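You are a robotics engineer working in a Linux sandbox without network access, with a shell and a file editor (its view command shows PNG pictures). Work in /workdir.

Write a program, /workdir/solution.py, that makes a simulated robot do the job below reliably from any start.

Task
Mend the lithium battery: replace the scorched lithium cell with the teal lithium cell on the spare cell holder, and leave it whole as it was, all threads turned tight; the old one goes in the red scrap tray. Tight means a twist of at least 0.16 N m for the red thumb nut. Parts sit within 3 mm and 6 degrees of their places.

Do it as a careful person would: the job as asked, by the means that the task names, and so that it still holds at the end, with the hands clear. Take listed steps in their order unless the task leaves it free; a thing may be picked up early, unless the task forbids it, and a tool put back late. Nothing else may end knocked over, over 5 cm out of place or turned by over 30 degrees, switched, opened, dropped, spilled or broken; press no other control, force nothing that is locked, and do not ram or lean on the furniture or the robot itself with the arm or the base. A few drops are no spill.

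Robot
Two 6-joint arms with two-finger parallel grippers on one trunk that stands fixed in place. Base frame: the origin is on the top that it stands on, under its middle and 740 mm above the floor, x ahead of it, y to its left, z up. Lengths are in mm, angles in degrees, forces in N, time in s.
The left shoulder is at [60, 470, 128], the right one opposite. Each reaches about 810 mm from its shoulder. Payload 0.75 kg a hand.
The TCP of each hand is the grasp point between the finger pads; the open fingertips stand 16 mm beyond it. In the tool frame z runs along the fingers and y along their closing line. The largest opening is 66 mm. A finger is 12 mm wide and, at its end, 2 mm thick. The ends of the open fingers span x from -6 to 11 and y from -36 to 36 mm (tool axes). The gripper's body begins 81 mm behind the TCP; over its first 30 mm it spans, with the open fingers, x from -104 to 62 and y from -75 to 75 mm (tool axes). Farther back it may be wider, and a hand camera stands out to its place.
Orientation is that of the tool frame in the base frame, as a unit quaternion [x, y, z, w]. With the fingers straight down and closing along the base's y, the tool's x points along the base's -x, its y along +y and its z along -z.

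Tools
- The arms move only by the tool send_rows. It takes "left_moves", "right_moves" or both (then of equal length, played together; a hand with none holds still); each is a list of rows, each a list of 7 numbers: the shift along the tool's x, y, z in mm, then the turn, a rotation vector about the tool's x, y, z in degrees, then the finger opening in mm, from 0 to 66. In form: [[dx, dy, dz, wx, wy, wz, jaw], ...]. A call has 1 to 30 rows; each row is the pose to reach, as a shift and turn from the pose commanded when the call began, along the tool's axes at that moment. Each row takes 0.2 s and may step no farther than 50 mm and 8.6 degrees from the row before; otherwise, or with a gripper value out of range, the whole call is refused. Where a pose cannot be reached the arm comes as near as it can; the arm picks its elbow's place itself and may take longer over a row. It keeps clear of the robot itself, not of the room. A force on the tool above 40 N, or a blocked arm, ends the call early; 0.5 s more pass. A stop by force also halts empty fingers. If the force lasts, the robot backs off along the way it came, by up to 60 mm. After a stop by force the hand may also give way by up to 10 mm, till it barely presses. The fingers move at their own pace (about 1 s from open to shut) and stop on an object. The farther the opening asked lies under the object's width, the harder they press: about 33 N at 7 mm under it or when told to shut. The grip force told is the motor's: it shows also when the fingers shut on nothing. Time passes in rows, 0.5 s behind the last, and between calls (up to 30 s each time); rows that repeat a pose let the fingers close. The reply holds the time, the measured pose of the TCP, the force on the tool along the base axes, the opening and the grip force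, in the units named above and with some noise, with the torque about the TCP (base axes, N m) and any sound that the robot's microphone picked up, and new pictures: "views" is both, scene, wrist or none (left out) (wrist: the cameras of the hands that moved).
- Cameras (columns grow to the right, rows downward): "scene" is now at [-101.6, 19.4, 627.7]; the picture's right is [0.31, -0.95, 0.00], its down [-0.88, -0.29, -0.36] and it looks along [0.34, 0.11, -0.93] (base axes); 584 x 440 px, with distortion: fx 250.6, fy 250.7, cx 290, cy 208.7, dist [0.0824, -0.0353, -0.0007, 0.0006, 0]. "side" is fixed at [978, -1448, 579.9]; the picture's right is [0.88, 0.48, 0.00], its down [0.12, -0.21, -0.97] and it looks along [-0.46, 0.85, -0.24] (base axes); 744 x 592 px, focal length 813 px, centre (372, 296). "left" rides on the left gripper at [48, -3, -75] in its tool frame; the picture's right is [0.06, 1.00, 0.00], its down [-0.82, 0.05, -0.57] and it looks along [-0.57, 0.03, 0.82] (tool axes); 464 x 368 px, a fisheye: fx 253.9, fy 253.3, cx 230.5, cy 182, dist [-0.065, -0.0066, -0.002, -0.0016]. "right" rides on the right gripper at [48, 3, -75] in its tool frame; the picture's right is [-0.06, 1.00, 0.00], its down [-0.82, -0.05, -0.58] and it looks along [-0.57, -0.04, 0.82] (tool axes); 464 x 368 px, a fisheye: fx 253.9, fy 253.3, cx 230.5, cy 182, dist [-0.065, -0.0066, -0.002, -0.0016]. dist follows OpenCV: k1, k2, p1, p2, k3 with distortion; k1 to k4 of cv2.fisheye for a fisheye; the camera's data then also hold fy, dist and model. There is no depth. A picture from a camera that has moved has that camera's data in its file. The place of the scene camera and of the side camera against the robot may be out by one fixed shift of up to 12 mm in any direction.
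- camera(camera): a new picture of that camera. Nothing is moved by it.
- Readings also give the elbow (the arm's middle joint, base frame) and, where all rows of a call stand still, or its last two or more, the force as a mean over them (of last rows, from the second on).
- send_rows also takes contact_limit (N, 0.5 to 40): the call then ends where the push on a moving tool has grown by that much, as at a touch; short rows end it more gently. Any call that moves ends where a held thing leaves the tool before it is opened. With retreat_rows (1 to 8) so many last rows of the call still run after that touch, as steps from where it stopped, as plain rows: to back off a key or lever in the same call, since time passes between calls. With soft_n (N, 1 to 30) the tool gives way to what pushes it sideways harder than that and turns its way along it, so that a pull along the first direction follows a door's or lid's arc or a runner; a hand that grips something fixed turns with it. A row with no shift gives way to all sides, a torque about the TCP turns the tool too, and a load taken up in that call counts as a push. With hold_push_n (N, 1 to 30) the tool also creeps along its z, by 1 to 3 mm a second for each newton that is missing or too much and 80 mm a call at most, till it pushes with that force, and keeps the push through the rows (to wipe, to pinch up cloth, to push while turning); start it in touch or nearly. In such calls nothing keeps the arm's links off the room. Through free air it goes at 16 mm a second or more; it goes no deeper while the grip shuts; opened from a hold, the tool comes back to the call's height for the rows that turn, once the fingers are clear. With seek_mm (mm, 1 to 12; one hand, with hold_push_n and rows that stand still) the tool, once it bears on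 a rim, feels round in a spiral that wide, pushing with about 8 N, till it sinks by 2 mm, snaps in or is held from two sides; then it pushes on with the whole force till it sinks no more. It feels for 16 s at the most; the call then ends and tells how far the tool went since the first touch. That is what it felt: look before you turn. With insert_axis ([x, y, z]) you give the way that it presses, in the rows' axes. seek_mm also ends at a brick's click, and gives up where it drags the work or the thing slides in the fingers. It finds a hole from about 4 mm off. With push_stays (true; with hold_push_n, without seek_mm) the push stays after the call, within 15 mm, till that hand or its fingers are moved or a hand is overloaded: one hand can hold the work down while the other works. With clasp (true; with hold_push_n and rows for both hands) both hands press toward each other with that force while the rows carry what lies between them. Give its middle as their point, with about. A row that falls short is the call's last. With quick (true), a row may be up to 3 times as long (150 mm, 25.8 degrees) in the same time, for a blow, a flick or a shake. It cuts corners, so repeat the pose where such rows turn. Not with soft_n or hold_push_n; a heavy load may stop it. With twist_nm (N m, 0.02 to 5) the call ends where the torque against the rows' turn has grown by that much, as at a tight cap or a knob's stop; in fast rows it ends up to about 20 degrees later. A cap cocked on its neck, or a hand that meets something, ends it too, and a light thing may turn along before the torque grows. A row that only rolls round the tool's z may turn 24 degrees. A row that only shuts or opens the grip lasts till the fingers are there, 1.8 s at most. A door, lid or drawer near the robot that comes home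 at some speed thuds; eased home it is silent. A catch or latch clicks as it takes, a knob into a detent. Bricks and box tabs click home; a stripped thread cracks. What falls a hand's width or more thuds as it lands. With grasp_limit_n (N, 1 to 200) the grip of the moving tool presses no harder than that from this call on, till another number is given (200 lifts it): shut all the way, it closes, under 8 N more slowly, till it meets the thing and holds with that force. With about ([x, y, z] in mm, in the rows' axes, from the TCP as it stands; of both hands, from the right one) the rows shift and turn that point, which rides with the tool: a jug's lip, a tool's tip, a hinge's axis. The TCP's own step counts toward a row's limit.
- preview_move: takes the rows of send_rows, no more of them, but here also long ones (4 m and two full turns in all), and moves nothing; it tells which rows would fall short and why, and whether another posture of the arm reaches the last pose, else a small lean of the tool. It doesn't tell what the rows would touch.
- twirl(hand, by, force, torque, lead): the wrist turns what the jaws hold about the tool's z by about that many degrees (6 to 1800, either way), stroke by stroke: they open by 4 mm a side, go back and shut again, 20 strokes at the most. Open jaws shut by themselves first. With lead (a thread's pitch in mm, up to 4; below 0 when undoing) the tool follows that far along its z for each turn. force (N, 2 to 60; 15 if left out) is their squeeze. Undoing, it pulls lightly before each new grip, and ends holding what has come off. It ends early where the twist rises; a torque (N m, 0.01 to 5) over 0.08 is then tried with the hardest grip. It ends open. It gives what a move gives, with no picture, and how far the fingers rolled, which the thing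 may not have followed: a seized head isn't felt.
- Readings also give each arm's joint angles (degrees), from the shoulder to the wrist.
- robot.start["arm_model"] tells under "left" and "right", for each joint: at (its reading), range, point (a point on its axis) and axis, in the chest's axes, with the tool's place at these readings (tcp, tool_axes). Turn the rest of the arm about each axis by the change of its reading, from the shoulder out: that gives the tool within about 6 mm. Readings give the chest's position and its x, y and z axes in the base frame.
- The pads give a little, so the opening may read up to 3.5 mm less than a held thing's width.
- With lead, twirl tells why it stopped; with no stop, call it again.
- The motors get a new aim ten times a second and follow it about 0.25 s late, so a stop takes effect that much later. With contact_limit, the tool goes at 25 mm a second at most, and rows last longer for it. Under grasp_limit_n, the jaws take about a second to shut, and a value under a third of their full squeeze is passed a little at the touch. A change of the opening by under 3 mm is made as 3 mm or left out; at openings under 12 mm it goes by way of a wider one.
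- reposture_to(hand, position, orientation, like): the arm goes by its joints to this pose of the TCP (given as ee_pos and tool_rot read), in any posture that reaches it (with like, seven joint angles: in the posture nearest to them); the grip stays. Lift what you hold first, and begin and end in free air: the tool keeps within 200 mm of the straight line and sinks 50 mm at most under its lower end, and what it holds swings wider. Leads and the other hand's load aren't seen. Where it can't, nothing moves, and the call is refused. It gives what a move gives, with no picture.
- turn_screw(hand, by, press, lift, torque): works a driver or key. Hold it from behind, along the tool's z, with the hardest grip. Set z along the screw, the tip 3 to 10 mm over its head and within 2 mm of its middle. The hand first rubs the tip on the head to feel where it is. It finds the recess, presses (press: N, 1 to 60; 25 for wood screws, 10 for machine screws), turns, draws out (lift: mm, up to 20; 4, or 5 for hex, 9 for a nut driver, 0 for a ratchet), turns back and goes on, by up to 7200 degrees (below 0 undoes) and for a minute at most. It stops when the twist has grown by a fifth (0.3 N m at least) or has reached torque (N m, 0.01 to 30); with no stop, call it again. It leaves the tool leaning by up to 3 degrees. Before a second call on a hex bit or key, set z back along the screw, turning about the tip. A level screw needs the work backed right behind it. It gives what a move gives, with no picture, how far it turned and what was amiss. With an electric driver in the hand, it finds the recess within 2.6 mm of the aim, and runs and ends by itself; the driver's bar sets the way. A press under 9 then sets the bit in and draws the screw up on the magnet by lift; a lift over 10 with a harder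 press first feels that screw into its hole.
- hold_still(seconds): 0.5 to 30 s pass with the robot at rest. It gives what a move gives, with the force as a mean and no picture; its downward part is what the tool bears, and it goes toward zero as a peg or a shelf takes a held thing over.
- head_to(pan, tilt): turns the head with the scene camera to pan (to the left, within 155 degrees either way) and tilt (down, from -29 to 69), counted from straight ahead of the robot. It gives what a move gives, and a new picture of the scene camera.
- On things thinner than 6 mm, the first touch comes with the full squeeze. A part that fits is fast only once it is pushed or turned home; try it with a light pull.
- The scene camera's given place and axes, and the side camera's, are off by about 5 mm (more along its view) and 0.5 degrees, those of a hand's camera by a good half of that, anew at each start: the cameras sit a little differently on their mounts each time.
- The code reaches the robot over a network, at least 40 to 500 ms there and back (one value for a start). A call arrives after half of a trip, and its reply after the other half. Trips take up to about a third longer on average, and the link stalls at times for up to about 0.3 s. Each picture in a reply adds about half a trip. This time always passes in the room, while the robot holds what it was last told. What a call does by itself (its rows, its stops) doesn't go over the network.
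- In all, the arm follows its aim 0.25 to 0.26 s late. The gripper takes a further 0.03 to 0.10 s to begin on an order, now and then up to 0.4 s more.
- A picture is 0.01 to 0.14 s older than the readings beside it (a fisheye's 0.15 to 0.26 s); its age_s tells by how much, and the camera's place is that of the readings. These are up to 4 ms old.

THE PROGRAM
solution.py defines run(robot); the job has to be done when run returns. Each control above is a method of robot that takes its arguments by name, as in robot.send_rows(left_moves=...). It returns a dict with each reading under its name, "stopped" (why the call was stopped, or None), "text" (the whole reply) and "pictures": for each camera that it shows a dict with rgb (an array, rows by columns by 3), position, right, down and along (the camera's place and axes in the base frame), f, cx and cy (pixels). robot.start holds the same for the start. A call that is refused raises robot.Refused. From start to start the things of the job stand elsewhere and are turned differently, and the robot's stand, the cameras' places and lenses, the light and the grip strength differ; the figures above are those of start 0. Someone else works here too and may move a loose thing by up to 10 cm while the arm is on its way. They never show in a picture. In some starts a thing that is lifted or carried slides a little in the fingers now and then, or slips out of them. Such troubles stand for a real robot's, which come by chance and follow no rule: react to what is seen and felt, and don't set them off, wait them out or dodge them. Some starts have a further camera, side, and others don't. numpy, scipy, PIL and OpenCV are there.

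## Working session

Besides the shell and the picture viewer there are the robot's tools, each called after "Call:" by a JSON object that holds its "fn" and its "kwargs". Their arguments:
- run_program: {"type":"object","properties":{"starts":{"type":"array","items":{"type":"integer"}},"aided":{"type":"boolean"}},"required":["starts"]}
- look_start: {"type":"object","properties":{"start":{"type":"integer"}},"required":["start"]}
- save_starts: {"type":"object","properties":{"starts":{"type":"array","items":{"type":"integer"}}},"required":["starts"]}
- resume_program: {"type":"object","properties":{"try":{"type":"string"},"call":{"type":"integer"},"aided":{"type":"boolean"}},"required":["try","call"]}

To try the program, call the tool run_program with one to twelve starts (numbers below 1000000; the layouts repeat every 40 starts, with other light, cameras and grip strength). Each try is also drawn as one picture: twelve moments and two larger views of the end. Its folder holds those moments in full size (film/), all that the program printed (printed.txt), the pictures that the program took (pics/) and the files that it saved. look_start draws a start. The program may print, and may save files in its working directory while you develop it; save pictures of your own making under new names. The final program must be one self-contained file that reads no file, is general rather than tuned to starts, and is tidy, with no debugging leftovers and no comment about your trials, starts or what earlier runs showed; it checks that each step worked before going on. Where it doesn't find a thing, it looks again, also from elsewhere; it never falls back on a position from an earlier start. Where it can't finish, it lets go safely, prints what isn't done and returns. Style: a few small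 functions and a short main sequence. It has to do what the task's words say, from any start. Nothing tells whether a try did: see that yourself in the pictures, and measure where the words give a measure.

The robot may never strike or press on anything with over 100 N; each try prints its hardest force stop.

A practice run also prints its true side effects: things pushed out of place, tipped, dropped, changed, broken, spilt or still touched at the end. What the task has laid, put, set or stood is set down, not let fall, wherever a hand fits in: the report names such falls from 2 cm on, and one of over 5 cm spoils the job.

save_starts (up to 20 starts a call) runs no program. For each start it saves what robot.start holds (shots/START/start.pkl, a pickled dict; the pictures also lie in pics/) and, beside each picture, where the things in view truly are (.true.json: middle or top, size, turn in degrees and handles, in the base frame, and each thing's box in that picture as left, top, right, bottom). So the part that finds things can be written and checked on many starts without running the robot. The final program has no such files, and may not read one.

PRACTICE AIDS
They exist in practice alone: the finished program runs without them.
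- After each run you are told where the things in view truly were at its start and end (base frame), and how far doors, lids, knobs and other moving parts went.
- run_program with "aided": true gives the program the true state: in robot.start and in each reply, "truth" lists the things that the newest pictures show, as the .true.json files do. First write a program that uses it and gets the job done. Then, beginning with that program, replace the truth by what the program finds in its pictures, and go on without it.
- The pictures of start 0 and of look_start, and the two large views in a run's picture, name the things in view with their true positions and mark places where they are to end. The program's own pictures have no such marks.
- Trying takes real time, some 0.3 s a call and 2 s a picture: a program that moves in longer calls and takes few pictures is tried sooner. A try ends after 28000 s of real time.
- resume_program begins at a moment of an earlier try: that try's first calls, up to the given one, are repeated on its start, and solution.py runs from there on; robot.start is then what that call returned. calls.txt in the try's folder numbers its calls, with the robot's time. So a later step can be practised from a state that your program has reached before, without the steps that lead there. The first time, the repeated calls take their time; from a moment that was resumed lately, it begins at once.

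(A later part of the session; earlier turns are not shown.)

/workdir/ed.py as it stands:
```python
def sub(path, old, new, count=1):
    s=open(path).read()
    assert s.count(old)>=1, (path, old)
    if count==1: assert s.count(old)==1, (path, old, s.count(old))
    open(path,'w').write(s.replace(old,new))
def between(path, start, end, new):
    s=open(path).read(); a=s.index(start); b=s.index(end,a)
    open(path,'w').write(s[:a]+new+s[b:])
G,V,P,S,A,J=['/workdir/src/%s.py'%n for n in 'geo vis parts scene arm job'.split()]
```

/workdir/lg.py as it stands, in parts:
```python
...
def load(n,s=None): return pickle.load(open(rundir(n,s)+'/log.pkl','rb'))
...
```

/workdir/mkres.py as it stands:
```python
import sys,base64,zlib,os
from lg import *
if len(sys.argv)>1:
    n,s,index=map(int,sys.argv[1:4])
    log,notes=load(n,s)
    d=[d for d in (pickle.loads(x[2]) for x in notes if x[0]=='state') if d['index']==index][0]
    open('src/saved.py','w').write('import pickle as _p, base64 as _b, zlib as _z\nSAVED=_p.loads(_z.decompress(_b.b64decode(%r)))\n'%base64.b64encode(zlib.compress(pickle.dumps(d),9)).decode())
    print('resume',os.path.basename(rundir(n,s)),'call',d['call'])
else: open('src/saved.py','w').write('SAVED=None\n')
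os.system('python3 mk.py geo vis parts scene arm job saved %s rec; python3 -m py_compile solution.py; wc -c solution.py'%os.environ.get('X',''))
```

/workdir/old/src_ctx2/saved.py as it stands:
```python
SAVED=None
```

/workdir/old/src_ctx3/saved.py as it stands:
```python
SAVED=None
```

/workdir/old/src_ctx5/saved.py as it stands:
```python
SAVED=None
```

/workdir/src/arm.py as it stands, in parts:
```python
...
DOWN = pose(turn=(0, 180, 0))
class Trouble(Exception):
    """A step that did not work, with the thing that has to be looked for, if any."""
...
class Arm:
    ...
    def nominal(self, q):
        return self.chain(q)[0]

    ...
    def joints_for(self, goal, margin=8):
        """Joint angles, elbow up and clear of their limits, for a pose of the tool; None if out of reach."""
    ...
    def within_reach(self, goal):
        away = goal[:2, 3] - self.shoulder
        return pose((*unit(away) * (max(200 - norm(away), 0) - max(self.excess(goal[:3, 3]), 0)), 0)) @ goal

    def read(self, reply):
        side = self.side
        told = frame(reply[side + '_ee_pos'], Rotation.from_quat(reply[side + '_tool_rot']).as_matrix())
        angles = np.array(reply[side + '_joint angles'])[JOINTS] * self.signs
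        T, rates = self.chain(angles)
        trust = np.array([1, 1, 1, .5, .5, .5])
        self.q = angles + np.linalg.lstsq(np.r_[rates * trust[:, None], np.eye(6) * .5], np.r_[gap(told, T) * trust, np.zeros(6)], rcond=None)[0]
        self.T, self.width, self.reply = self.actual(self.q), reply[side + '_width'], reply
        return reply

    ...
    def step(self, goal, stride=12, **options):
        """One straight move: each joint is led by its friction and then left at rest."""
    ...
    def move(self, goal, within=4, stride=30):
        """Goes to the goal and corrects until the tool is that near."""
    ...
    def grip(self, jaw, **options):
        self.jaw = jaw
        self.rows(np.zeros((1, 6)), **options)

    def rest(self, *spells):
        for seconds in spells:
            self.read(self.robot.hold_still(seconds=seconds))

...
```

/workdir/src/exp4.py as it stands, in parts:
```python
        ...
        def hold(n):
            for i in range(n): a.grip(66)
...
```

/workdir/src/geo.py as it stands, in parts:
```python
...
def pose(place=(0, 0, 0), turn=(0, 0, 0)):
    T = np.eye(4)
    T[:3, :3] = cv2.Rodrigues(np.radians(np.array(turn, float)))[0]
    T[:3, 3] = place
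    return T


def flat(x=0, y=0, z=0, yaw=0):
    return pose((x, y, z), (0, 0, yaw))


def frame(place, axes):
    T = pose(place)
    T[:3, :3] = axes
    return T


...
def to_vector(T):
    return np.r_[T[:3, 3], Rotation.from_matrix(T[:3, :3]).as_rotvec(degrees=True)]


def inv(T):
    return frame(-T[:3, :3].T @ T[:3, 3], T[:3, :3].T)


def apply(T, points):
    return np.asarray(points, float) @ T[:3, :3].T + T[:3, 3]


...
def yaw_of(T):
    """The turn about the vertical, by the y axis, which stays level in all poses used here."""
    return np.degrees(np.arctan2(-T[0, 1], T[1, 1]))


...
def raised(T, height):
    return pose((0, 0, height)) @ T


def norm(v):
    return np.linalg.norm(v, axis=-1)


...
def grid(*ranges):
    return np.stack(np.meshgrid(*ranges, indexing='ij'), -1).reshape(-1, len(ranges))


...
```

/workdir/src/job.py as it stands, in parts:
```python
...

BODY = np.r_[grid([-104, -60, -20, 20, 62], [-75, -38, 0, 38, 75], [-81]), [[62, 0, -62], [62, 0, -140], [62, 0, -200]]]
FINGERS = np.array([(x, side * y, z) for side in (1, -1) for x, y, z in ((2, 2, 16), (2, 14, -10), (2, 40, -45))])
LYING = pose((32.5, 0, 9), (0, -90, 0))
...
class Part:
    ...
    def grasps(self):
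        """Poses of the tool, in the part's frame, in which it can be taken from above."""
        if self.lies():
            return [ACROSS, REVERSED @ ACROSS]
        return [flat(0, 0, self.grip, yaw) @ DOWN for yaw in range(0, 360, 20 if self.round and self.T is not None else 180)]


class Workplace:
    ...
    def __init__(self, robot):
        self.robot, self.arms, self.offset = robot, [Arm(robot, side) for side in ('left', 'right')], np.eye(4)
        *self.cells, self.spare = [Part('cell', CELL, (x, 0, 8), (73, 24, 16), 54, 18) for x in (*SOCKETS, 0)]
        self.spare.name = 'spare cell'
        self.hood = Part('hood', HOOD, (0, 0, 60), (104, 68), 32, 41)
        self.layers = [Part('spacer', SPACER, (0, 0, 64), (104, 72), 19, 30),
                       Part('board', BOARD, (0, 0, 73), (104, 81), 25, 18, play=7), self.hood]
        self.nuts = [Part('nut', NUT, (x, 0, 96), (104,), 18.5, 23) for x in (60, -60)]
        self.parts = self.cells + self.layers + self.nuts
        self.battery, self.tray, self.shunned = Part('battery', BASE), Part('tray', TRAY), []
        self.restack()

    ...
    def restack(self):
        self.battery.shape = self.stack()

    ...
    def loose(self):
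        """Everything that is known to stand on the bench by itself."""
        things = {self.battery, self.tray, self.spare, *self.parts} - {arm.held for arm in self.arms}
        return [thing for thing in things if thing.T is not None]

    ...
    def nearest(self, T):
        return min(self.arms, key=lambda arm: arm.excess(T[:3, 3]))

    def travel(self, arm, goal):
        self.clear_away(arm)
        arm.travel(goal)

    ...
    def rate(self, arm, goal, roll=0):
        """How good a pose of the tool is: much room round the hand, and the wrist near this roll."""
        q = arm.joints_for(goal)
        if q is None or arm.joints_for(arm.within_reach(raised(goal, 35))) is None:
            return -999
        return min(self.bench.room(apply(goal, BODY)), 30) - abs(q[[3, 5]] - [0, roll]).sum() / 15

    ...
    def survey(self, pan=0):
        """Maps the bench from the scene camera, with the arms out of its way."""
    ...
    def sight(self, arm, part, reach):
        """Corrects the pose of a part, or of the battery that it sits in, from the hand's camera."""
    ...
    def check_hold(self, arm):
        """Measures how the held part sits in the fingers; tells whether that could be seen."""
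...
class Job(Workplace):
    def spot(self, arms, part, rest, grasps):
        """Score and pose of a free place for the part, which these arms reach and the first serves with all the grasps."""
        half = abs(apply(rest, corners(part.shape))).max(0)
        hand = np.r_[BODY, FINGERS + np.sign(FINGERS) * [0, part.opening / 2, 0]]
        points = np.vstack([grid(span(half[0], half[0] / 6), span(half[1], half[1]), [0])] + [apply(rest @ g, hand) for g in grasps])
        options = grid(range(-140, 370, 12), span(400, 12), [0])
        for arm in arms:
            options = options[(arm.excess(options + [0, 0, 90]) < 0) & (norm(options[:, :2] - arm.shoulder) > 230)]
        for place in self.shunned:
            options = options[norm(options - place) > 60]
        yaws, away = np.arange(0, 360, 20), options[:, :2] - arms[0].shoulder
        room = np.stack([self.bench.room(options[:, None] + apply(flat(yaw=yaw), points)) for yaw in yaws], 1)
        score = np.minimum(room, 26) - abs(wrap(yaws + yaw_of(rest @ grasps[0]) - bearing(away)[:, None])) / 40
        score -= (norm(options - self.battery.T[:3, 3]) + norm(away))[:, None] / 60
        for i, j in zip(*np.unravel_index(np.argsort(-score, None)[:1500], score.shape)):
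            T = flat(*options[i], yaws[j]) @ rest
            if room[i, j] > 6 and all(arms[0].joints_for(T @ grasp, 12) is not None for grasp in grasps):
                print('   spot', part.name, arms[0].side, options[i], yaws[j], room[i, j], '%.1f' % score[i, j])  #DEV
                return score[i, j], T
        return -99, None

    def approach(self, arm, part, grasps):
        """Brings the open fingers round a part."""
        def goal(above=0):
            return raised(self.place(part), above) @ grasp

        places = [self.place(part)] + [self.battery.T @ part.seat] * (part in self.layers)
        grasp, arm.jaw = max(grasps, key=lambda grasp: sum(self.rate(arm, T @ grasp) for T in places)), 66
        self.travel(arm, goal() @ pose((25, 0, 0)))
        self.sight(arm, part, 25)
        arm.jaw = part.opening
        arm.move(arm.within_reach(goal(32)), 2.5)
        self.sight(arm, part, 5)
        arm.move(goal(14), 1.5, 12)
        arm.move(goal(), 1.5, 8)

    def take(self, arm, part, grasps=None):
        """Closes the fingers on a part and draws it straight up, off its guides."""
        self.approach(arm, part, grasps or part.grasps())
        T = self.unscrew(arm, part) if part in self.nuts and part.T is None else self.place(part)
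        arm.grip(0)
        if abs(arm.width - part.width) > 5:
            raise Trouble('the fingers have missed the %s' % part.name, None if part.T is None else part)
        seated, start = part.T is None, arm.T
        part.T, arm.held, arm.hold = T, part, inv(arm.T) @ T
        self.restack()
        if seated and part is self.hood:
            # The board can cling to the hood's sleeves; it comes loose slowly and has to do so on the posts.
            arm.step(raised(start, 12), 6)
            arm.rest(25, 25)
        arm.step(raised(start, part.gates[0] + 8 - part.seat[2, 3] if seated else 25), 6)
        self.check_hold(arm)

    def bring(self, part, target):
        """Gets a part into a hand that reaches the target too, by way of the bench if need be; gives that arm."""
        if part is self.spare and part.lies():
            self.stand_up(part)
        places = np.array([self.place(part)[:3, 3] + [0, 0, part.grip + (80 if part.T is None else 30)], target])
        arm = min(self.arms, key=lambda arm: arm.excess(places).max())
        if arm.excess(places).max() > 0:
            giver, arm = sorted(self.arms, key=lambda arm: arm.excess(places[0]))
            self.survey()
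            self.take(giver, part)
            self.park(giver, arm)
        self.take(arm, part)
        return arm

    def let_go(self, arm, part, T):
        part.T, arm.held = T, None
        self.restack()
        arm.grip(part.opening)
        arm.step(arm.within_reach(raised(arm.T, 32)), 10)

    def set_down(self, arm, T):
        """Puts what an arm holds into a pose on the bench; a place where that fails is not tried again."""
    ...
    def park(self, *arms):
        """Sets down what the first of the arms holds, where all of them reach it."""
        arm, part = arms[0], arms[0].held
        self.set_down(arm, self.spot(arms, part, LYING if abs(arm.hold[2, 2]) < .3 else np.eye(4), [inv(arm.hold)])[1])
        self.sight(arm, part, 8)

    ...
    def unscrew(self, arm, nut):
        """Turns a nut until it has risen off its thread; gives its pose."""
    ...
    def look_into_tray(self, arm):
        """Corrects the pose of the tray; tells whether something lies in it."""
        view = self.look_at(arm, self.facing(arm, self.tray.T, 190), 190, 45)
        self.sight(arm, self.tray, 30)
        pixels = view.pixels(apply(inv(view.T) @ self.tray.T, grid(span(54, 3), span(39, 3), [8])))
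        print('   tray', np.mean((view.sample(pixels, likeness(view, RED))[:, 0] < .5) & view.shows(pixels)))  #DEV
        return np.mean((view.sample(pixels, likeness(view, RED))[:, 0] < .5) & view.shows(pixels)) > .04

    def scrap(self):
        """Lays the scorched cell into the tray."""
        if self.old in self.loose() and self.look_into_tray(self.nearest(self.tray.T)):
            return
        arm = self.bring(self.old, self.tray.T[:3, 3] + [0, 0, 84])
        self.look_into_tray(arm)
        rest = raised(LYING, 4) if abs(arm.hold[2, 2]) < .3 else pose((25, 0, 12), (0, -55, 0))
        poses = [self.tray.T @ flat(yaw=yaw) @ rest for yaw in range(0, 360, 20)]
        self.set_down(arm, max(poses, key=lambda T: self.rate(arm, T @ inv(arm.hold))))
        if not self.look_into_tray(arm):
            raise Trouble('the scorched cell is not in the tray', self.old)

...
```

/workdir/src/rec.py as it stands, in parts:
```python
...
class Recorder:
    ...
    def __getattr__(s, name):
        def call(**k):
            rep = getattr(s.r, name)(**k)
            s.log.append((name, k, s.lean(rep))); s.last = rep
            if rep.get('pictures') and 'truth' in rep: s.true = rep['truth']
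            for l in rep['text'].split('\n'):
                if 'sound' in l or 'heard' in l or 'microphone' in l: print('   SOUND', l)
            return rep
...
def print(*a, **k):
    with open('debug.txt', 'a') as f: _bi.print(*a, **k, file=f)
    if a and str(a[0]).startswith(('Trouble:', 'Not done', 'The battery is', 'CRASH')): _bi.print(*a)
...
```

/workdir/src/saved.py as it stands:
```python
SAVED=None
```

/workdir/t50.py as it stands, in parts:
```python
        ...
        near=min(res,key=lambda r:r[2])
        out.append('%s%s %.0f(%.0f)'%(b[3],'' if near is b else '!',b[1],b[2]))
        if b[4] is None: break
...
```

View /workdir/v/m.png

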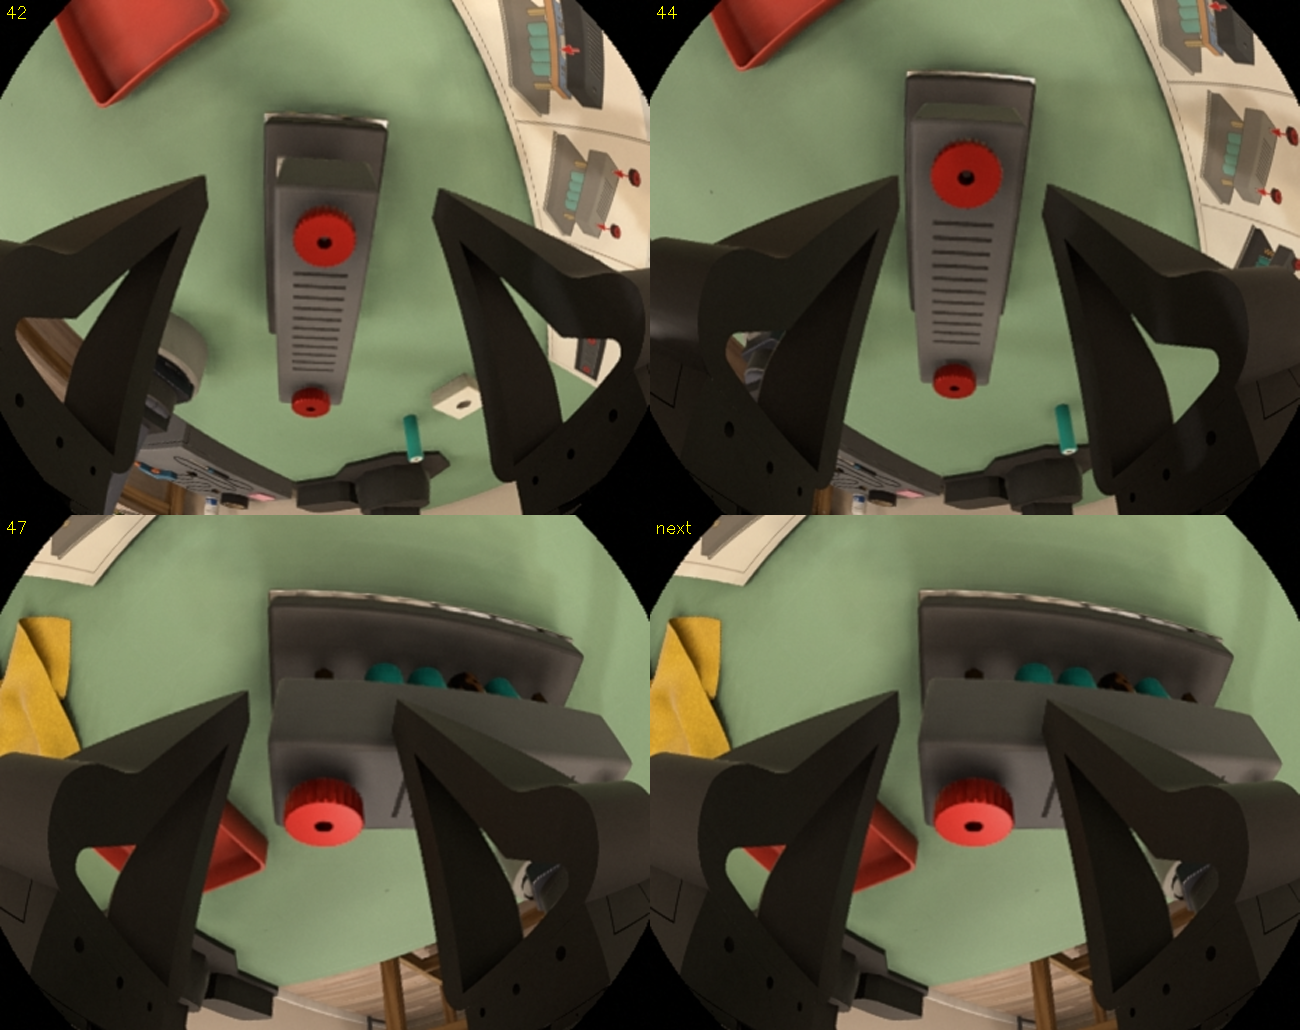

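```bash
cd /workdir && python3 - <<'E'
from lg import *
from job import *
log,notes=load(43,74)
r=log[229][2]
print(r['text'][:900])
T=frame(r['left_ee_pos'],Rotation.from_quat(r['left_tool_rot']).as_matrix())
print(T); print(apply(T,BODY).round())
print([(t['name'],t['centre'],t['yaw'],t['tilt']) for t in r['truth'] if 'centre' in t])
print(r['left_joint angles'], r['left_elbow'])
print([ (x[1],x[0]) for x in notes if x[0]=='survey'])
E
ls runs/043_start74/film; sed -n 106,114p runs/043_start74/debug.txt
```

```text
time: 601.0
left_ee_pos: [217.5, 236.0, 108.5]
left_tool_rot: [0.577, 0.712, 0.24, -0.321]
left_wrist_force: [4.5, -7.6, 5.9]
left_moment: [-0.86, -0.2, -0.07]
left_width: 16.7
left_grip_force: 31.5
left_joint angles: [62.8, 20.3, 0.0, 98.5, -10.1, 107.5, -14.3]
left_elbow: [132.9, 326.9, 389.2]
right_ee_pos: [238.9, -373.2, 330.8]
right_tool_rot: [-0.169, 0.986, -0.002, 0.005]
right_wrist_force: [0.7, 0.5, -0.5]
right_moment: [0.0, -0.1, -0.04]
right_width: 48.2
right_grip_force: 0.1
right_joint angles: [28.8, -26.0, 0.0, 95.2, -0.4, 110.4, 9.1]
right_elbow: [-9.0, -508.1, 424.0]
left joints allow a turn about the tool's z of: [160.0, -190.0]
chest position: [0.0, -0.2, 128.0]
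chest axes: [[1.0, -0.0001, 0.0001], [0.0001, 1.0, 0.0], [-0.0001, 0.0, 1.0]]
head pan, tilt: [0.1, 65.9]
stops so far: 1, the hardest at 49 N
stopped in row 13 (left hand): the force on the tool passed its limit 
[[ -0.13   0.98  -0.18 217.5 ]
 [  0.67   0.22   0.71 236.  ]
 [  0.73  -0.03  -0.68 108.5 ]
 [  0.     0.     0.     1.  ]]
[[172.  92.  89.]
 [208. 101.  88.]
 [245. 109.  87.]
 [283. 117.  86.]
 [319. 125.  85.]
 [167. 122. 122.]
 [203. 130. 121.]
 [240. 138. 119.]
 [277. 147. 118.]
 [313. 155. 117.]
 [162. 149. 151.]
 [198. 157. 150.]
 [235. 165. 149.]
 [272. 173. 148.]
 [308. 181. 147.]
 [156. 175. 180.]
 [192. 183. 179.]
 [230. 192. 178.]
 [267. 200. 177.]
 [303. 208. 176.]
 [151. 203. 211.]
 [187. 211. 210.]
 [224. 220. 209.]
 [261. 228. 208.]
 [297. 236. 207.]
 [221. 233. 196.]
 [235. 178. 249.]
 [246. 135. 290.]]
00_0s.png
01_50s.png
02_88s.png
03_135s.png
04_210s.png
05_315s.png
06_469s.png
07_526s.png
08_641s.png
09_789s.png
10_977s.png
11_1198s.png
   sight scorched cell 5 scorched cell [-0.   0.5 -0.4  0. ] 0.77
   hold scorched cell [-0.4 -0.3  0.6  0.7  0.2 -0. ] z 53.0 0.88 16.8 px 4.6 true [-5  6  1] t1/1
   sight tray 30 tray [ 0.1  0.  -0.1 -0.1] 0.95
   tray 0.025025025025025027
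   hold scorched cell [-0.4 -0.6 -0.2 -0.4  0.3 -0. ] z 53.2 0.63 16.8 px 1.2 true [-6  4  2] t55/54
   sight tray 30 tray [ 0.2 -0.1  0.3  0.1] 0.95
   tray 0.07507507507507508
== 8 fit the spare cell call 268 t=672
   sight spare cell 25 spare cell [-0.  -0.7 -0.4  0. ] 0.80Traceback (most recent call last):
  File "<stdin>", line 8, in <module>
KeyError: 'yaw'
```

```bash
cd /workdir && ls start0/pics; python3 - <<'E'
from lg import *
from job import *
import json
from PIL import Image
log,notes=load(43,74)
r=log[0][2]; print(r['pictures'].keys())
for s in (65,66,67,71,72,73,74,77,78,79,48,60):
    log,notes=load(43,s)
    for x in notes:
        if x[0]=='view' and x[3]=='hold scorched cell' and abs(x[5][2,2])<.8:
            T=x[5]; side=x[2]; print(s,x[1],side,'x_z %.2f'%T[2,0],'y_z %.2f'%T[2,1],T[:3,3].round(),log[x[1]][2][side+'_joint angles'],[np.round(log[x[1]+k][2][side+'_wrist_force']).tolist() for k in (1,2,3)], 'side' in log[x[1]][2]['pictures'])
d=json.load(open('start0/pics/000_side.json')); print(d)
im=cv2.imread('start0/pics/000_side.png'); print(im.shape)
E
```

```text
000_left.json
000_left.png
000_right.json
000_right.png
000_scene.json
000_scene.png
000_side.json
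000_side.png
dict_keys(['scene', 'right', 'left', 'side'])
65 236 left x_z 0.62 y_z 0.52 [218. 179.  61.] [75.1, 33.5, 0.0, 90.6, -21.6, 103.0, 19.0] [[-2.0, 5.0, 1.0], [1.0, 1.0, 1.0], [1.0, 2.0, 4.0]] False
66 234 left x_z 0.76 y_z 0.29 [267. 169.  66.] [78.9, 27.1, 0.0, 101.3, -46.5, 88.9, -20.0] [[-1.0, 6.0, -1.0], [-0.0, 6.0, -1.0], [-1.0, 6.0, -2.0]] False
67 196 left x_z 0.82 y_z -0.00 [216. 299.  67.] [48.4, 23.1, 0.0, 109.2, -2.8, 105.3, 1.2] [[-2.0, 2.0, 1.0], [4.0, -4.0, -2.0], [3.0, -5.0, -1.0]] False
71 207 left x_z 0.83 y_z -0.01 [238. 218.  66.] [75.1, 26.6, 0.0, 103.5, -31.8, 98.6, -32.0] [[4.0, -5.0, 7.0], [4.0, 3.0, 10.0], [-0.0, 16.0, 21.0]] False
72 210 left x_z 0.83 y_z 0.00 [189. 307.  68.] [84.2, 10.0, 0.0, 131.8, -32.9, 87.4, -25.9] [[0.0, -6.0, -6.0], [0.0, -2.0, 5.0], [-0.0, -2.0, 4.0]] False
73 214 left x_z 0.82 y_z -0.01 [287. 225.  71.] [33.1, 32.9, 0.0, 90.4, 24.5, 107.3, 23.8] [[-6.0, 3.0, 3.0], [-2.0, 2.0, 2.0], [-6.0, 3.0, 2.0]] False
74 261 left x_z 0.77 y_z 0.28 [212. 230.  62.] [56.8, 31.5, 0.0, 95.2, -1.6, 111.2, 17.9] [[1.0, -2.0, -2.0], [-1.0, 3.0, -1.0], [2.0, -2.0, -0.0]] False
77 200 left x_z 0.81 y_z -0.01 [217. 271.  64.] [69.0, 21.2, 0.0, 112.1, -20.7, 98.1, -20.0] [[2.0, -5.0, 3.0], [3.0, 2.0, 14.0], [3.0, 0.0, 13.0]] False
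78 226 left x_z 0.77 y_z 0.29 [233. 234.  66.] [77.7, 20.4, 0.0, 113.3, -35.5, 89.9, -11.6] [[-2.0, 4.0, -1.0], [0.0, 3.0, -1.0], [0.0, 3.0, -0.0]] False
79 219 left x_z -0.81 y_z 0.00 [171. 203.  62.] [90.7, 22.6, 0.0, 111.1, -38.0, 89.2, 151.0] [[1.0, 3.0, -2.0], [-2.0, -5.0, 2.0], [-1.0, 2.0, -1.0]] False
48 204 left x_z 0.82 y_z 0.01 [213. 195.  68.] [51.9, 33.7, 0.0, 89.2, 14.0, 110.8, 14.2] [[0.0, -0.0, -1.0], [1.0, -1.0, 0.0], [1.0, 0.0, -0.0]] False
60 208 left x_z 0.81 y_z 0.00 [218. 166.  65.] [55.0, 38.5, 0.0, 81.3, 13.5, 112.4, 21.4] [[0.0, -2.0, -0.0], [-1.0, 3.0, 1.0], [-3.0, 5.0, 0.0]] False
{'position': [978.0, -1448.0, 579.9], 'right': [0.8798, 0.4754, 0.0], 'down': [0.1152, -0.2132, -0.9702], 'along': [-0.4612, 0.8536, -0.2423], 'f': 813.3, 'cx': 372.0, 'cy': 296.0, 'age_s': 0.041}
(592, 744, 3)
```

View /workdir/start0/pics/000_side.png

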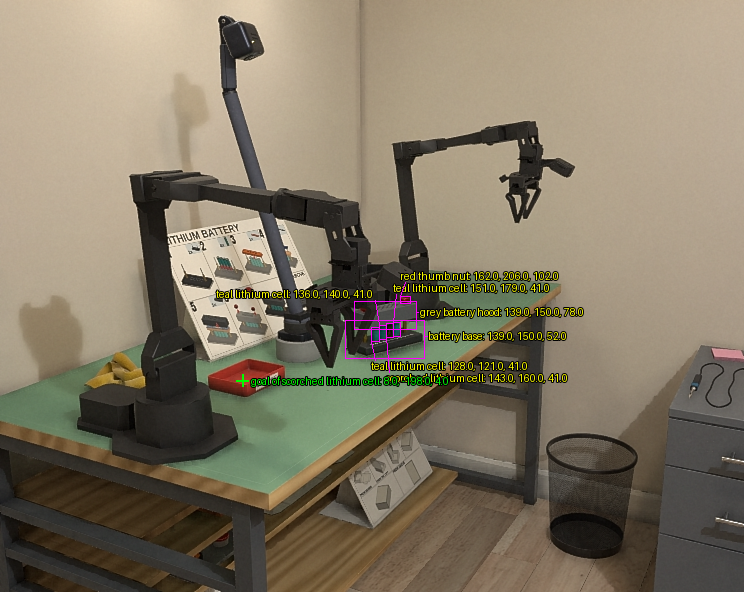

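```bash
cd /workdir && python3 - <<'E'
from lg import *
from job import *
import json,pickle
d=json.load(open('start0/pics/000_side.json'))
im=cv2.imread('start0/pics/000_side.png')
R=np.array([d['right'],d['down'],d['along']]); C=np.array(d['position'])
def px(P):
    q=(P-C)@R.T; return q[...,:2]/q[...,2:]*d['f']+[d['cx'],d['cy']]
outs=[]
for pos,q in (([364.5,430.3,285.5],[0,1,.001,-.004]),([395.7,-469.9,204.3],[0,1,-.001,-.006])):
    T=frame(pos,Rotation.from_quat(q).as_matrix()); c=px(apply(T,[0,0,-90]))
    h=70 if pos[1]>0 else 100; s=600/(2*h)
    x0,y0=(c-h).astype(int); o=cv2.resize(im[y0:y0+2*h,x0:x0+2*h],None,fx=s,fy=s,interpolation=cv2.INTER_CUBIC)
    o=np.clip(o.astype(float)*1.6,0,255).astype(np.uint8)
    for P in grid([-150,-104,-50,0,62],[0],[0,-50,-81,-111,-150,-200]):
        u=((px(apply(T,P))-[x0,y0]+.5)*s).astype(int); cv2.circle(o,tuple(u),3,(0,0,255) if P[2]==-81 else (0,255,255),-1)
    outs.append(o)
cv2.imwrite('v/m.png',np.hstack(outs))
E
```

```text
(no output)
```

View /workdir/v/m.png

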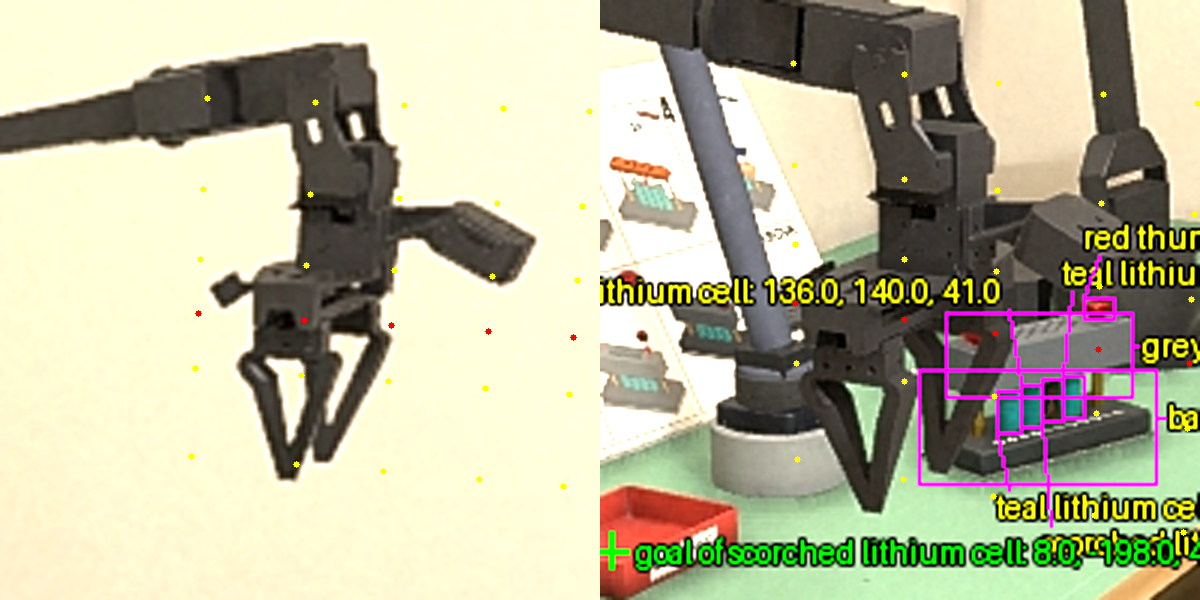

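```bash
cd /workdir && cat > src/exp16.py <<'E'

def probe(job):
    arm = job.arms[1]
    arm.travel(arm.home)
    first = True
    for z in (18, 54):
        for roll, tilt in ((0, 0), (45, 0), (90, 0), (135, 0), (160, 0), (0, 15), (0, 30), (90, 15), (90, 30), (150, 20)):
            out = []
            for r in (110, 125, 140, 155, 170, 185, 200):
                b = 30
                place = arm.shoulder + r * np.array([np.cos(np.radians(b)), np.sin(np.radians(b))])
                goal = flat(*place, z, b) @ pose(turn=(0, tilt, 0)) @ flat(yaw=roll) @ DOWN
                q = arm.joints_for(goal, 1)
                if q is None:
                    out.append('q'); continue
                rep = job.robot.preview_move(right_moves=[[*map(float, to_vector(inv(arm.command) @ arm.nominal(q))), 41.]])
                if first or (r == 170 and roll == 0 and tilt == 0): print(rep); first = False
                out.append('%s' % ('.' if 'short' not in rep['text'].replace('No row would fall short', '') else rep['text'].split('short by')[-1][:5]))
            print('z', z, 'roll', roll, 'tilt', tilt, out)

def steps(job):
    return [('probe', probe, job)]
E
X=exp16 python3 mkres.py
```

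```text
69460 solution.py
```

Call:
{"fn": "run_program", "kwargs": {"starts": [60], "aided": true}}

```text
start 60: the program ran to its end; ended at 21 s after 141 calls; force stops 0; side effects: none; picture: runs/044_start60/film.png
truly, at the start (base frame, mm): battery base middle [144.0, -8.0, 52.0], turned -117.0 degrees; teal lithium cell middle [158.0, 20.0, 41.0], turned -117.0 degrees; teal lithium cell middle [149.0, 1.0, 41.0], turned -117.0 degrees; teal lithium cell middle [224.0, -352.0, 9.0], turned 21.0 degrees; teal lithium cell middle [130.0, -36.0, 41.0], turned -117.0 degrees; grey battery hood middle [144.0, -8.0, 78.0], turned -117.0 degrees; red thumb nut middle [171.0, 46.0, 102.0], turned -117.0 degrees; red thumb nut middle [117.0, -62.0, 102.0], turned -117.0 degrees; scorched lithium cell middle [140.0, -17.0, 41.0], turned -117.0 degrees; red scrap tray top [200.0, 179.0, 4.0], turned -76.0 degrees; battery leaflet middle [360.0, -172.0, 133.0], turned -86.0 degrees; yellow polishing cloth middle [373.0, 310.0, 18.0], its own corners [[447.0, 290.0, 1.0], [462.0, 374.0, 7.0], [289.0, 287.0, 1.0], [364.0, 184.0, 1.0]], 29% lying open; red scrap tray middle [200.0, 179.0, 14.0], turned -76.0 degrees; spare cell holder middle [207.0, -279.0, 11.0], turned -94.0 degrees
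truly, at the end (base frame, mm): battery base middle [144.0, -8.0, 52.0], turned -117.0 degrees; teal lithium cell middle [158.0, 20.0, 41.0], turned -117.0 degrees; teal lithium cell middle [149.0, 1.0, 41.0], turned -117.0 degrees; teal lithium cell middle [224.0, -352.0, 9.0], turned 21.0 degrees; teal lithium cell middle [130.0, -36.0, 41.0], turned -117.0 degrees; grey battery hood middle [144.0, -8.0, 78.0], turned -117.0 degrees; red thumb nut middle [171.0, 46.0, 102.0], turned -117.0 degrees; red thumb nut middle [117.0, -62.0, 102.0], turned -117.0 degrees; scorched lithium cell middle [140.0, -17.0, 41.0], turned -117.0 degrees; red scrap tray top [200.0, 179.0, 4.0], turned -76.0 degrees; yellow polishing cloth middle [373.0, 310.0, 18.0], its own corners [[447.0, 290.0, 1.0], [462.0, 374.0, 7.0], [289.0, 287.0, 1.0], [364.0, 184.0, 1.0]], 29% lying open; red scrap tray middle [200.0, 179.0, 14.0], turned -76.0 degrees; spare cell holder middle [207.0, -279.0, 11.0], turned -94.0 degrees; battery leaflet middle [360.0, -172.0, 133.0], turned -86.0 degrees
CRASH Traceback (most recent call last):
  File "solution.py", line 1332, in run
    _run(REC)
    ~~~~^^^^^
  File "solution.py", line 1225, in run
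    state(job, count - len(todo), todo[0][0] if todo else 'end')  #DEV
    ~~~~~^^^^^^^^^^^^^^^^^^^^^^^^^^^^^^^^^^^^^^^^^^^^^^^^^^^^^^^
  File "solution.py", line 1311, in state
    print('== %d %s call %d t=%.0f' % (index, name, d['call'], REC.last['time']))
                                                               ~~~~~~~~^^^^^^^^
KeyError: 'time'
```

```bash
cd /workdir && cut -c1-700 runs/044_start60/debug.txt
```

```text
{'stopped': None, 'text': "right hand would fall short: row 1 (row 1: the arm would meet the robot's body; short by 48.0 mm and 1.0 degrees; no clear posture reaches the last pose from here)", 'right hand would fall short': "row 1 (row 1: the arm would meet the robot's body; short by 48.0 mm and 1.0 degrees; no clear posture reaches the last pose from here)", 'truth': [{'name': 'battery base', 'centre': [144.0, -8.0, 52.0], 'size': [174.0, 74.0, 104.0], 'yaw': -117.0, 'tilt': 0, 'foot_top_z': [0.0, 104.0]}, {'name': 'teal lithium cell', 'centre': [158.0, 20.0, 41.0], 'size': [18.0, 18.0, 65.0], 'yaw': -117.0, 'tilt': 0, 'foot_top_z': [8.0, 73.0]}, {'name': 'teal lithium cell', 'centre': [149
{'stopped': None, 'text': 'every row is in reach', 'every row is in reach': '', 'truth': [{'name': 'battery base', 'centre': [144.0, -8.0, 52.0], 'size': [174.0, 74.0, 104.0], 'yaw': -117.0, 'tilt': 0, 'foot_top_z': [0.0, 104.0]}, {'name': 'teal lithium cell', 'centre': [158.0, 20.0, 41.0], 'size': [18.0, 18.0, 65.0], 'yaw': -117.0, 'tilt': 0, 'foot_top_z': [8.0, 73.0]}, {'name': 'teal lithium cell', 'centre': [149.0, 1.0, 41.0], 'size': [18.0, 18.0, 65.0], 'yaw': -117.0, 'tilt': 0, 'foot_top_z': [8.0, 73.0]}, {'name': 'teal lithium cell', 'centre': [224.0, -352.0, 9.0], 'size': [18.0, 18.0, 65.0], 'yaw': 21.0, 'tilt': 90, 'foot_top_z': [-3.0, 21.0]}, {'name':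 'teal lithium cell', 'centre': 
z 18 roll 0 tilt 0 [' 48.0', ' 23.0', '.', '.', '.', '.', '.']
z 18 roll 45 tilt 0 [' 87.0', ' 74.0', ' 54.0', ' 34.0', ' 20.0', '.', '.']
z 18 roll 90 tilt 0 [' 87.0', ' 86.0', ' 74.0', ' 55.0', ' 30.0', '.', '.']
z 18 roll 135 tilt 0 [' 86.0', ' 85.0', ' 71.0', ' 51.0', ' 27.0', '.', '.']
z 18 roll 160 tilt 0 [' 86.0', ' 84.0', ' 61.0', '.', '.', '.', '.']
z 18 roll 0 tilt 15 [' 42.0', '.', '.', '.', '.', '.', '.']
z 18 roll 0 tilt 30 [' 52.0', '.', '.', '.', '.', '.', '.']
z 18 roll 90 tilt 15 [' 80.0', ' 78.0', ' 73.0', ' 37.0', '.', '.', '.']
z 18 roll 90 tilt 30 [' 72.0', ' 71.0', ' 67.0', '.', '.', '.', '.']
z 18 roll 150 tilt 20 [' 79.0', ' 77.0', ' 52.0', '.', '.', '.', '.']
{'stopped': None, 'text': 'every row is in reach', 'every row is in reach': '', 'truth': [{'name': 'battery base', 'centre': [144.0, -8.0, 52.0], 'size': [174.0, 74.0, 104.0], 'yaw': -117.0, 'tilt': 0, 'foot_top_z': [0.0, 104.0]}, {'name': 'teal lithium cell', 'centre': [158.0, 20.0, 41.0], 'size': [18.0, 18.0, 65.0], 'yaw': -117.0, 'tilt': 0, 'foot_top_z': [8.0, 73.0]}, {'name': 'teal lithium cell', 'centre': [149.0, 1.0, 41.0], 'size': [18.0, 18.0, 65.0], 'yaw': -117.0, 'tilt': 0, 'foot_top_z': [8.0, 73.0]}, {'name': 'teal lithium cell', 'centre': [224.0, -352.0, 9.0], 'size': [18.0, 18.0, 65.0], 'yaw': 21.0, 'tilt': 90, 'foot_top_z': [-3.0, 21.0]}, {'name': 'teal lithium cell', 'centre': 
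z 54 roll 0 tilt 0 [' 35.0', '.', '.', '.', '.', '.', '.']
z 54 roll 45 tilt 0 [' 51.0', ' 50.0', ' 33.0', ' 12.0', '.', '.', '.']
z 54 roll 90 tilt 0 [' 50.0', ' 49.0', ' 47.0', ' 26.0', '.', '.', '.']
z 54 roll 135 tilt 0 [' 49.0', ' 48.0', ' 38.0', ' 14.0', '.', '.', '.']
z 54 roll 160 tilt 0 [' 48.0', ' 47.0', '.', '.', '.', '.', '.']
z 54 roll 0 tilt 15 [' 41.0', '.', '.', '.', '.', '.', '.']
z 54 roll 0 tilt 30 [' 44.0', '.', '.', '.', '.', '.', '.']
z 54 roll 90 tilt 15 [' 41.0', ' 41.0', ' 39.0', ' 11.0', '.', '.', '.']
z 54 roll 90 tilt 30 [' 32.0', ' 32.0', ' 31.0', '.', '.', '.', '.']
z 54 roll 150 tilt 20 [' 42.0', ' 40.0', '.', '.', '.', '.', '.']
CRASH Traceback (most recent call last):
  File "solution.py", line 1332, in run
    _run(REC)
    ~~~~^^^^^
  File "solution.py", line 1225, in run
    state(job, count - len(todo), todo[0][0] if todo else 'end')  #DEV
    ~~~~~^^^^^^^^^^^^^^^^^^^^^^^^^^^^^^^^^^^^^^^^^^^^^^^^^^^^^^^
  File "solution.py", line 1311, in state
    print('== %d %s call %d t=%.0f' % (index, name, d['call'], REC.last['time']))
                                                               ~~~~~~~~^^^^^^^^
KeyError: 'time'
```

```bash
cd /workdir && python3 - <<'E'
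from ed import *
sub(J,"[[62, 0, -62], [62, 0, -140], [62, 0, -200]]]","grid([62], [0], [-62, -140, -200]),\n             grid([-130], [-25, 25], [-135])]")
sub(J,"(104,), 18.5, 23) for x","(104,), 19.5, 23, play=11) for x")
between(J,"    def approach(","    def bring(",'''    def approach(self, arm, part, grasps):
        """Brings the open fingers round a part; gives the lean that kept the hand clear of the robot itself."""
        def goal(above=0, lean=0):
            return raised(self.place(part), above) @ grasp @ pose(turn=(0, lean, 0))

        places = [self.place(part)] + [self.battery.T @ part.seat] * (part in self.layers)
        grasp, arm.jaw = max(grasps, key=lambda grasp: sum(self.rate(arm, T @ grasp) for T in places)), 66
        self.travel(arm, goal() @ pose((25, 0, 0)))
        self.sight(arm, part, 25)
        lean = next((lean for lean in (0, 15, -15) if part.T is None or arm.reaches(goal(-5, lean))), 0)
        if lean: print('   lean', lean)  #DEV
        arm.jaw = part.opening
        arm.move(arm.within_reach(goal(32, lean)), 2.5)
        self.sight(arm, part, 5)
        arm.move(goal(14, lean), 1.5, 12)
        arm.move(goal(0, lean), 1.5, 8)
        return lean

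    def take(self, arm, part, grasps=None):
        """Closes the fingers on a part and draws it straight up, off its guides."""
        lean = self.approach(arm, part, grasps or part.grasps())
        T = self.unscrew(arm, part) if part in self.nuts and part.T is None else self.place(part)
        arm.grip(0)
        if abs(arm.width - part.width) > 5:
            raise Trouble('the fingers have missed the %s' % part.name, None if part.T is None else part)
        seated, start = part.T is None, arm.T
        part.T, arm.held, arm.hold = T, part, inv(arm.T) @ T
        self.restack()
        if seated and part is self.hood:
            # The board can cling to the hood's sleeves; it comes loose slowly and has to do so on the posts.
            arm.step(raised(start, 12), 6)
            arm.rest(25, 25)
        arm.step(raised(start, part.gates[0] + 8 - part.seat[2, 3] if seated else 25), 6)
        self.check_hold(arm)
        if lean:
            raise Trouble('the %s has to be taken again with the hand upright' % part.name)

''')
sub(J,"LYING if abs(arm.hold[2, 2]) < .3 else np.eye(4)","LYING if arm.holds_across() else np.eye(4)")
between(J,"        if self.old in self.loose() and self.look_into_tray","        if not self.look_into_tray(arm)",'''        self.survey()
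        if self.old in self.loose() and self.look_into_tray(self.nearest(self.tray.T)):
            return
        arm = self.bring(self.old, self.tray.T[:3, 3] + [0, 0, 84])
        self.look_into_tray(arm)
        slanted = [pose((25, 0, 12), (0, -55, 0)) @ flat(yaw=spin - yaw_of(inv(arm.hold))) for spin in (0, 180)]
        rests = [raised(LYING, 4)] if arm.holds_across() else slanted
        poses = [self.tray.T @ flat(yaw=yaw) @ rest for yaw in range(0, 360, 15) for rest in rests]
        print('   scrap rate %.1f' % max(self.rate(arm, T @ inv(arm.hold)) for T in poses))  #DEV
        self.set_down(arm, max(poses, key=lambda T: self.rate(arm, T @ inv(arm.hold))))
''')
sub(J,"score -= (norm(options - self.battery.T[:3, 3]) + norm(away))[:, None] / 60","score -= (norm(options - self.battery.T[:3, 3]) + np.maximum(norm(away), 1650 - 5 * norm(away)))[:, None] / 60")
sub(A,"    def read(self, reply):",'''    def reaches(self, goal):
        """Whether the hand gets to a pose without meeting the robot itself."""
        q = self.joints_for(goal, 1)
        if q is None:
            return False
        row = [*map(float, to_vector(inv(self.command) @ self.nominal(q))), 50.]
        return 'would fall short' not in self.robot.preview_move(**{self.side + '_moves': [row]})['text']

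    def holds_across(self):
        return abs(self.hold[2, 2]) < .38

    def read(self, reply):''')
sub('src/rec.py',"s.log.append((name, k, s.lean(rep))); s.last = rep","s.log.append((name, k, s.lean(rep))); s.last = rep if 'time' in rep else s.last")
sub('t50.py',"out.append('%s%s %.0f(%.0f)'%(b[3],'' if near is b else '!',b[1],b[2]))","out.append('%s%s %.0f(%.0f)'%(b[3],'' if near is b else '!',b[1],norm(b[4][:2,3]-j.arms[b[3]=='r'].shoulder)))")
E
python3 t50.py
```

```text
39 l 18(278) | r 17(295) | l 17(275) | l 14(569) | l 8(259)
38 r 18(270) | r 16(274) | r 15(278) | r 13(245) | r 13(576)
37 l 17(279) | r 17(295) | l 17(275) | l 15(250) | l 13(571)
34 l 18(278) | r 17(283) | l 17(274) | l 14(354) | r! 17(407)
33 l 18(281) | l 17(270) | l 14(557) | l 16(246) | l 14(574)
32 l 18(283) | r 17(278) | r 18(274) | r 17(275) | r 16(269)
31 l 17(280) | l 17(267) | l 15(461) | l 13(571) | l 11(233)
27 l 18(278) | r 18(281) | l 17(275) | l 18(274) | l 15(347)
26 r 18(285) | r 17(358) | r 18(272) | r 17(278) | r 17(284)
25 r 18(278) | r 17(270) | r 16(279) | r 16(250) | r 16(281)
20 l 18(278) | r 18(278) | r 18(278) | r 17(275) | l! 17(275)
8 l 17(278) | r 17(297) | l 16(274) | l 14(549) | r! 16(278)
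21 l 17(269) | r 18(273) | l 17(272) | l 17(273) | l 14(492)
18 l 17(279) | r 17(293) | l 16(275) | l 14(364) | r! 16(279)
16 l 17(278) | r 17(295) | l 17(275) | l 16(258) | l 14(439)
9 l 18(281) | l 16(279) | l 16(417) | l 14(235) | l 14(550)
24 l 18(295) | r 18(294) | r 16(254) | r 15(482) | r 11(243)
19 l 18(274) | r 17(307) | l 18(278) | l 16(422) | l 13(572)
17 l 17(279) | r 17(314) | r 18(281) | r 17(275) | l! 16(275)
15 l 18(278) | r 17(295) | l 17(274) | l 12(245) | r! 17(278)
13 l 18(278) | l 18(272) | l 16(446) | l 15(514) | l 14(404)
11 l 18(278) | l 17(283) | l 17(267) | l 17(275) | l 12(571)
1 r 18(281) | r 17(278) | r 17(405) | r 16(279) | r 16(290)
29 l 18(272) | r 17(307) | l 18(278) | l 17(387) | l 15(503)
23 l 16(305) | l 15(460) | l 18(276) | l 15(486) | l 12(571)
10 l 16(278) | r 18(277) | r 17(278) | r 16(278) | r 13(278)
7 l 18(278) | l 17(288) | l 16(272) | l 13(569) | l 4(567)
6 l 17(269) | l 16(285) | l 18(279) | l 14(547) | l 9(231)
5 l 19(288) | l 18(347) | l 18(278) | l 16(460) | l 12(561)
4 r 18(278) | r 17(284) | r 17(405) | r 17(270) | r 15(344)
0 l 17(284) | l 15(474) | l 18(276) | l 14(527) | l 11(576)
30 l 17(418) | l 16(434) | l 16(267) | l 13(504) | l 11(571)
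14 r 17(280) | r 16(443) | r 16(385) | r 15(282) | r 12(527)
3 l 17(283) | r 18(283) | r 18(294) | r 17(278) | r 15(274)
2 l 18(278) | r 18(295) | l 17(275) | l 13(446) | l 9(351)
12 l 18(283) | r 18(285) | l 18(278) | l 17(287) | l 9(390)
```

```bash
cd /workdir && python3 - <<'E'
from ed import *
sub(J,"score -= (norm(options - self.battery.T[:3, 3]) + np.maximum(norm(away), 1650 - 5 * norm(away)))[:, None] / 60",
"score -= (norm(options - self.battery.T[:3, 3]) / 60 + np.interp(norm(away), [230, 275, 480, 580], [8, 4, 7.5, 15]))[:, None]")
E
python3 t50.py; python3 mkres.py
```

```text
39 l 19(278) | r 18(295) | l 18(275) | l 12(259) | l 9(558)
38 r 18(270) | r 16(274) | r 16(278) | r 14(245) | r 7(576)
37 l 18(279) | r 18(283) | l 17(275) | l 15(250) | l 8(571)
34 l 18(278) | r 18(283) | l 17(274) | l 15(354) | r! 17(407)
33 l 19(281) | l 18(272) | l 13(514) | l 16(258) | l 13(338)
32 l 18(283) | r 18(278) | r 18(274) | r 17(275) | r 16(269)
31 l 18(280) | l 17(267) | l 16(461) | l 12(233) | l 8(570)
27 l 18(278) | r 18(281) | l 18(275) | l 18(274) | l 15(347)
26 r 18(285) | r 18(358) | r 18(272) | r 17(278) | r 17(284)
25 r 19(278) | r 18(270) | r 17(279) | r 16(250) | r 16(281)
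20 l 18(278) | r 18(278) | r 18(278) | r 18(275) | l! 17(275)
8 l 18(278) | r 18(297) | l 17(274) | l 11(535) | r! 16(370)
21 l 18(269) | r 18(273) | l 18(272) | l 17(273) | l 14(492)
18 l 18(279) | r 18(293) | l 17(275) | l 14(364) | r! 17(279)
16 l 18(278) | r 18(283) | l 18(275) | l 17(258) | l 14(439)
9 l 18(281) | l 17(279) | l 17(417) | l 14(235) | l 10(550)
24 l 18(295) | r 18(294) | r 17(254) | r 16(482) | r 11(243)
19 l 18(274) | r 18(295) | l 19(278) | l 17(422) | l 11(247)
17 l 18(279) | r 18(314) | r 18(281) | r 17(275) | l! 17(275)
15 l 18(278) | r 18(295) | l 18(274) | l 13(245) | r! 17(278)
13 l 19(278) | l 18(272) | l 16(446) | l 15(379) | l 13(520)
11 l 19(278) | l 18(283) | l 18(267) | l 17(275) | l 8(571)
1 r 19(281) | r 17(278) | r 18(405) | r 17(279) | r 16(290)
29 l 18(272) | r 18(295) | l 19(278) | l 17(387) | l 15(492)
23 l 17(305) | l 16(460) | l 19(276) | l 15(486) | l 8(559)
10 l 17(278) | r 19(277) | r 18(278) | r 17(278) | r 14(278)
7 l 19(278) | l 18(288) | l 17(272) | l 8(569) | l 4(236)
6 l 18(274) | l 18(266) | l 17(277) | l 16(268) | l 11(326)
5 l 19(288) | l 18(347) | l 18(278) | l 16(460) | l 9(374)
4 r 19(278) | r 18(284) | r 17(405) | r 17(270) | r 16(344)
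0 l 18(284) | l 16(443) | l 19(276) | l 15(485) | l 12(518)
30 l 17(418) | l 17(434) | l 17(267) | l 13(478) | l 9(549)
14 r 17(280) | r 16(443) | r 17(385) | r 15(282) | r 11(504)
3 l 18(283) | r 19(283) | r 18(294) | r 18(278) | r 15(278)
2 l 19(278) | r 18(295) | l 18(275) | l 13(446) | l 9(351)
12 l 18(283) | r 18(285) | l 18(278) | l 18(287) | l 9(390)
69532 solution.py
```

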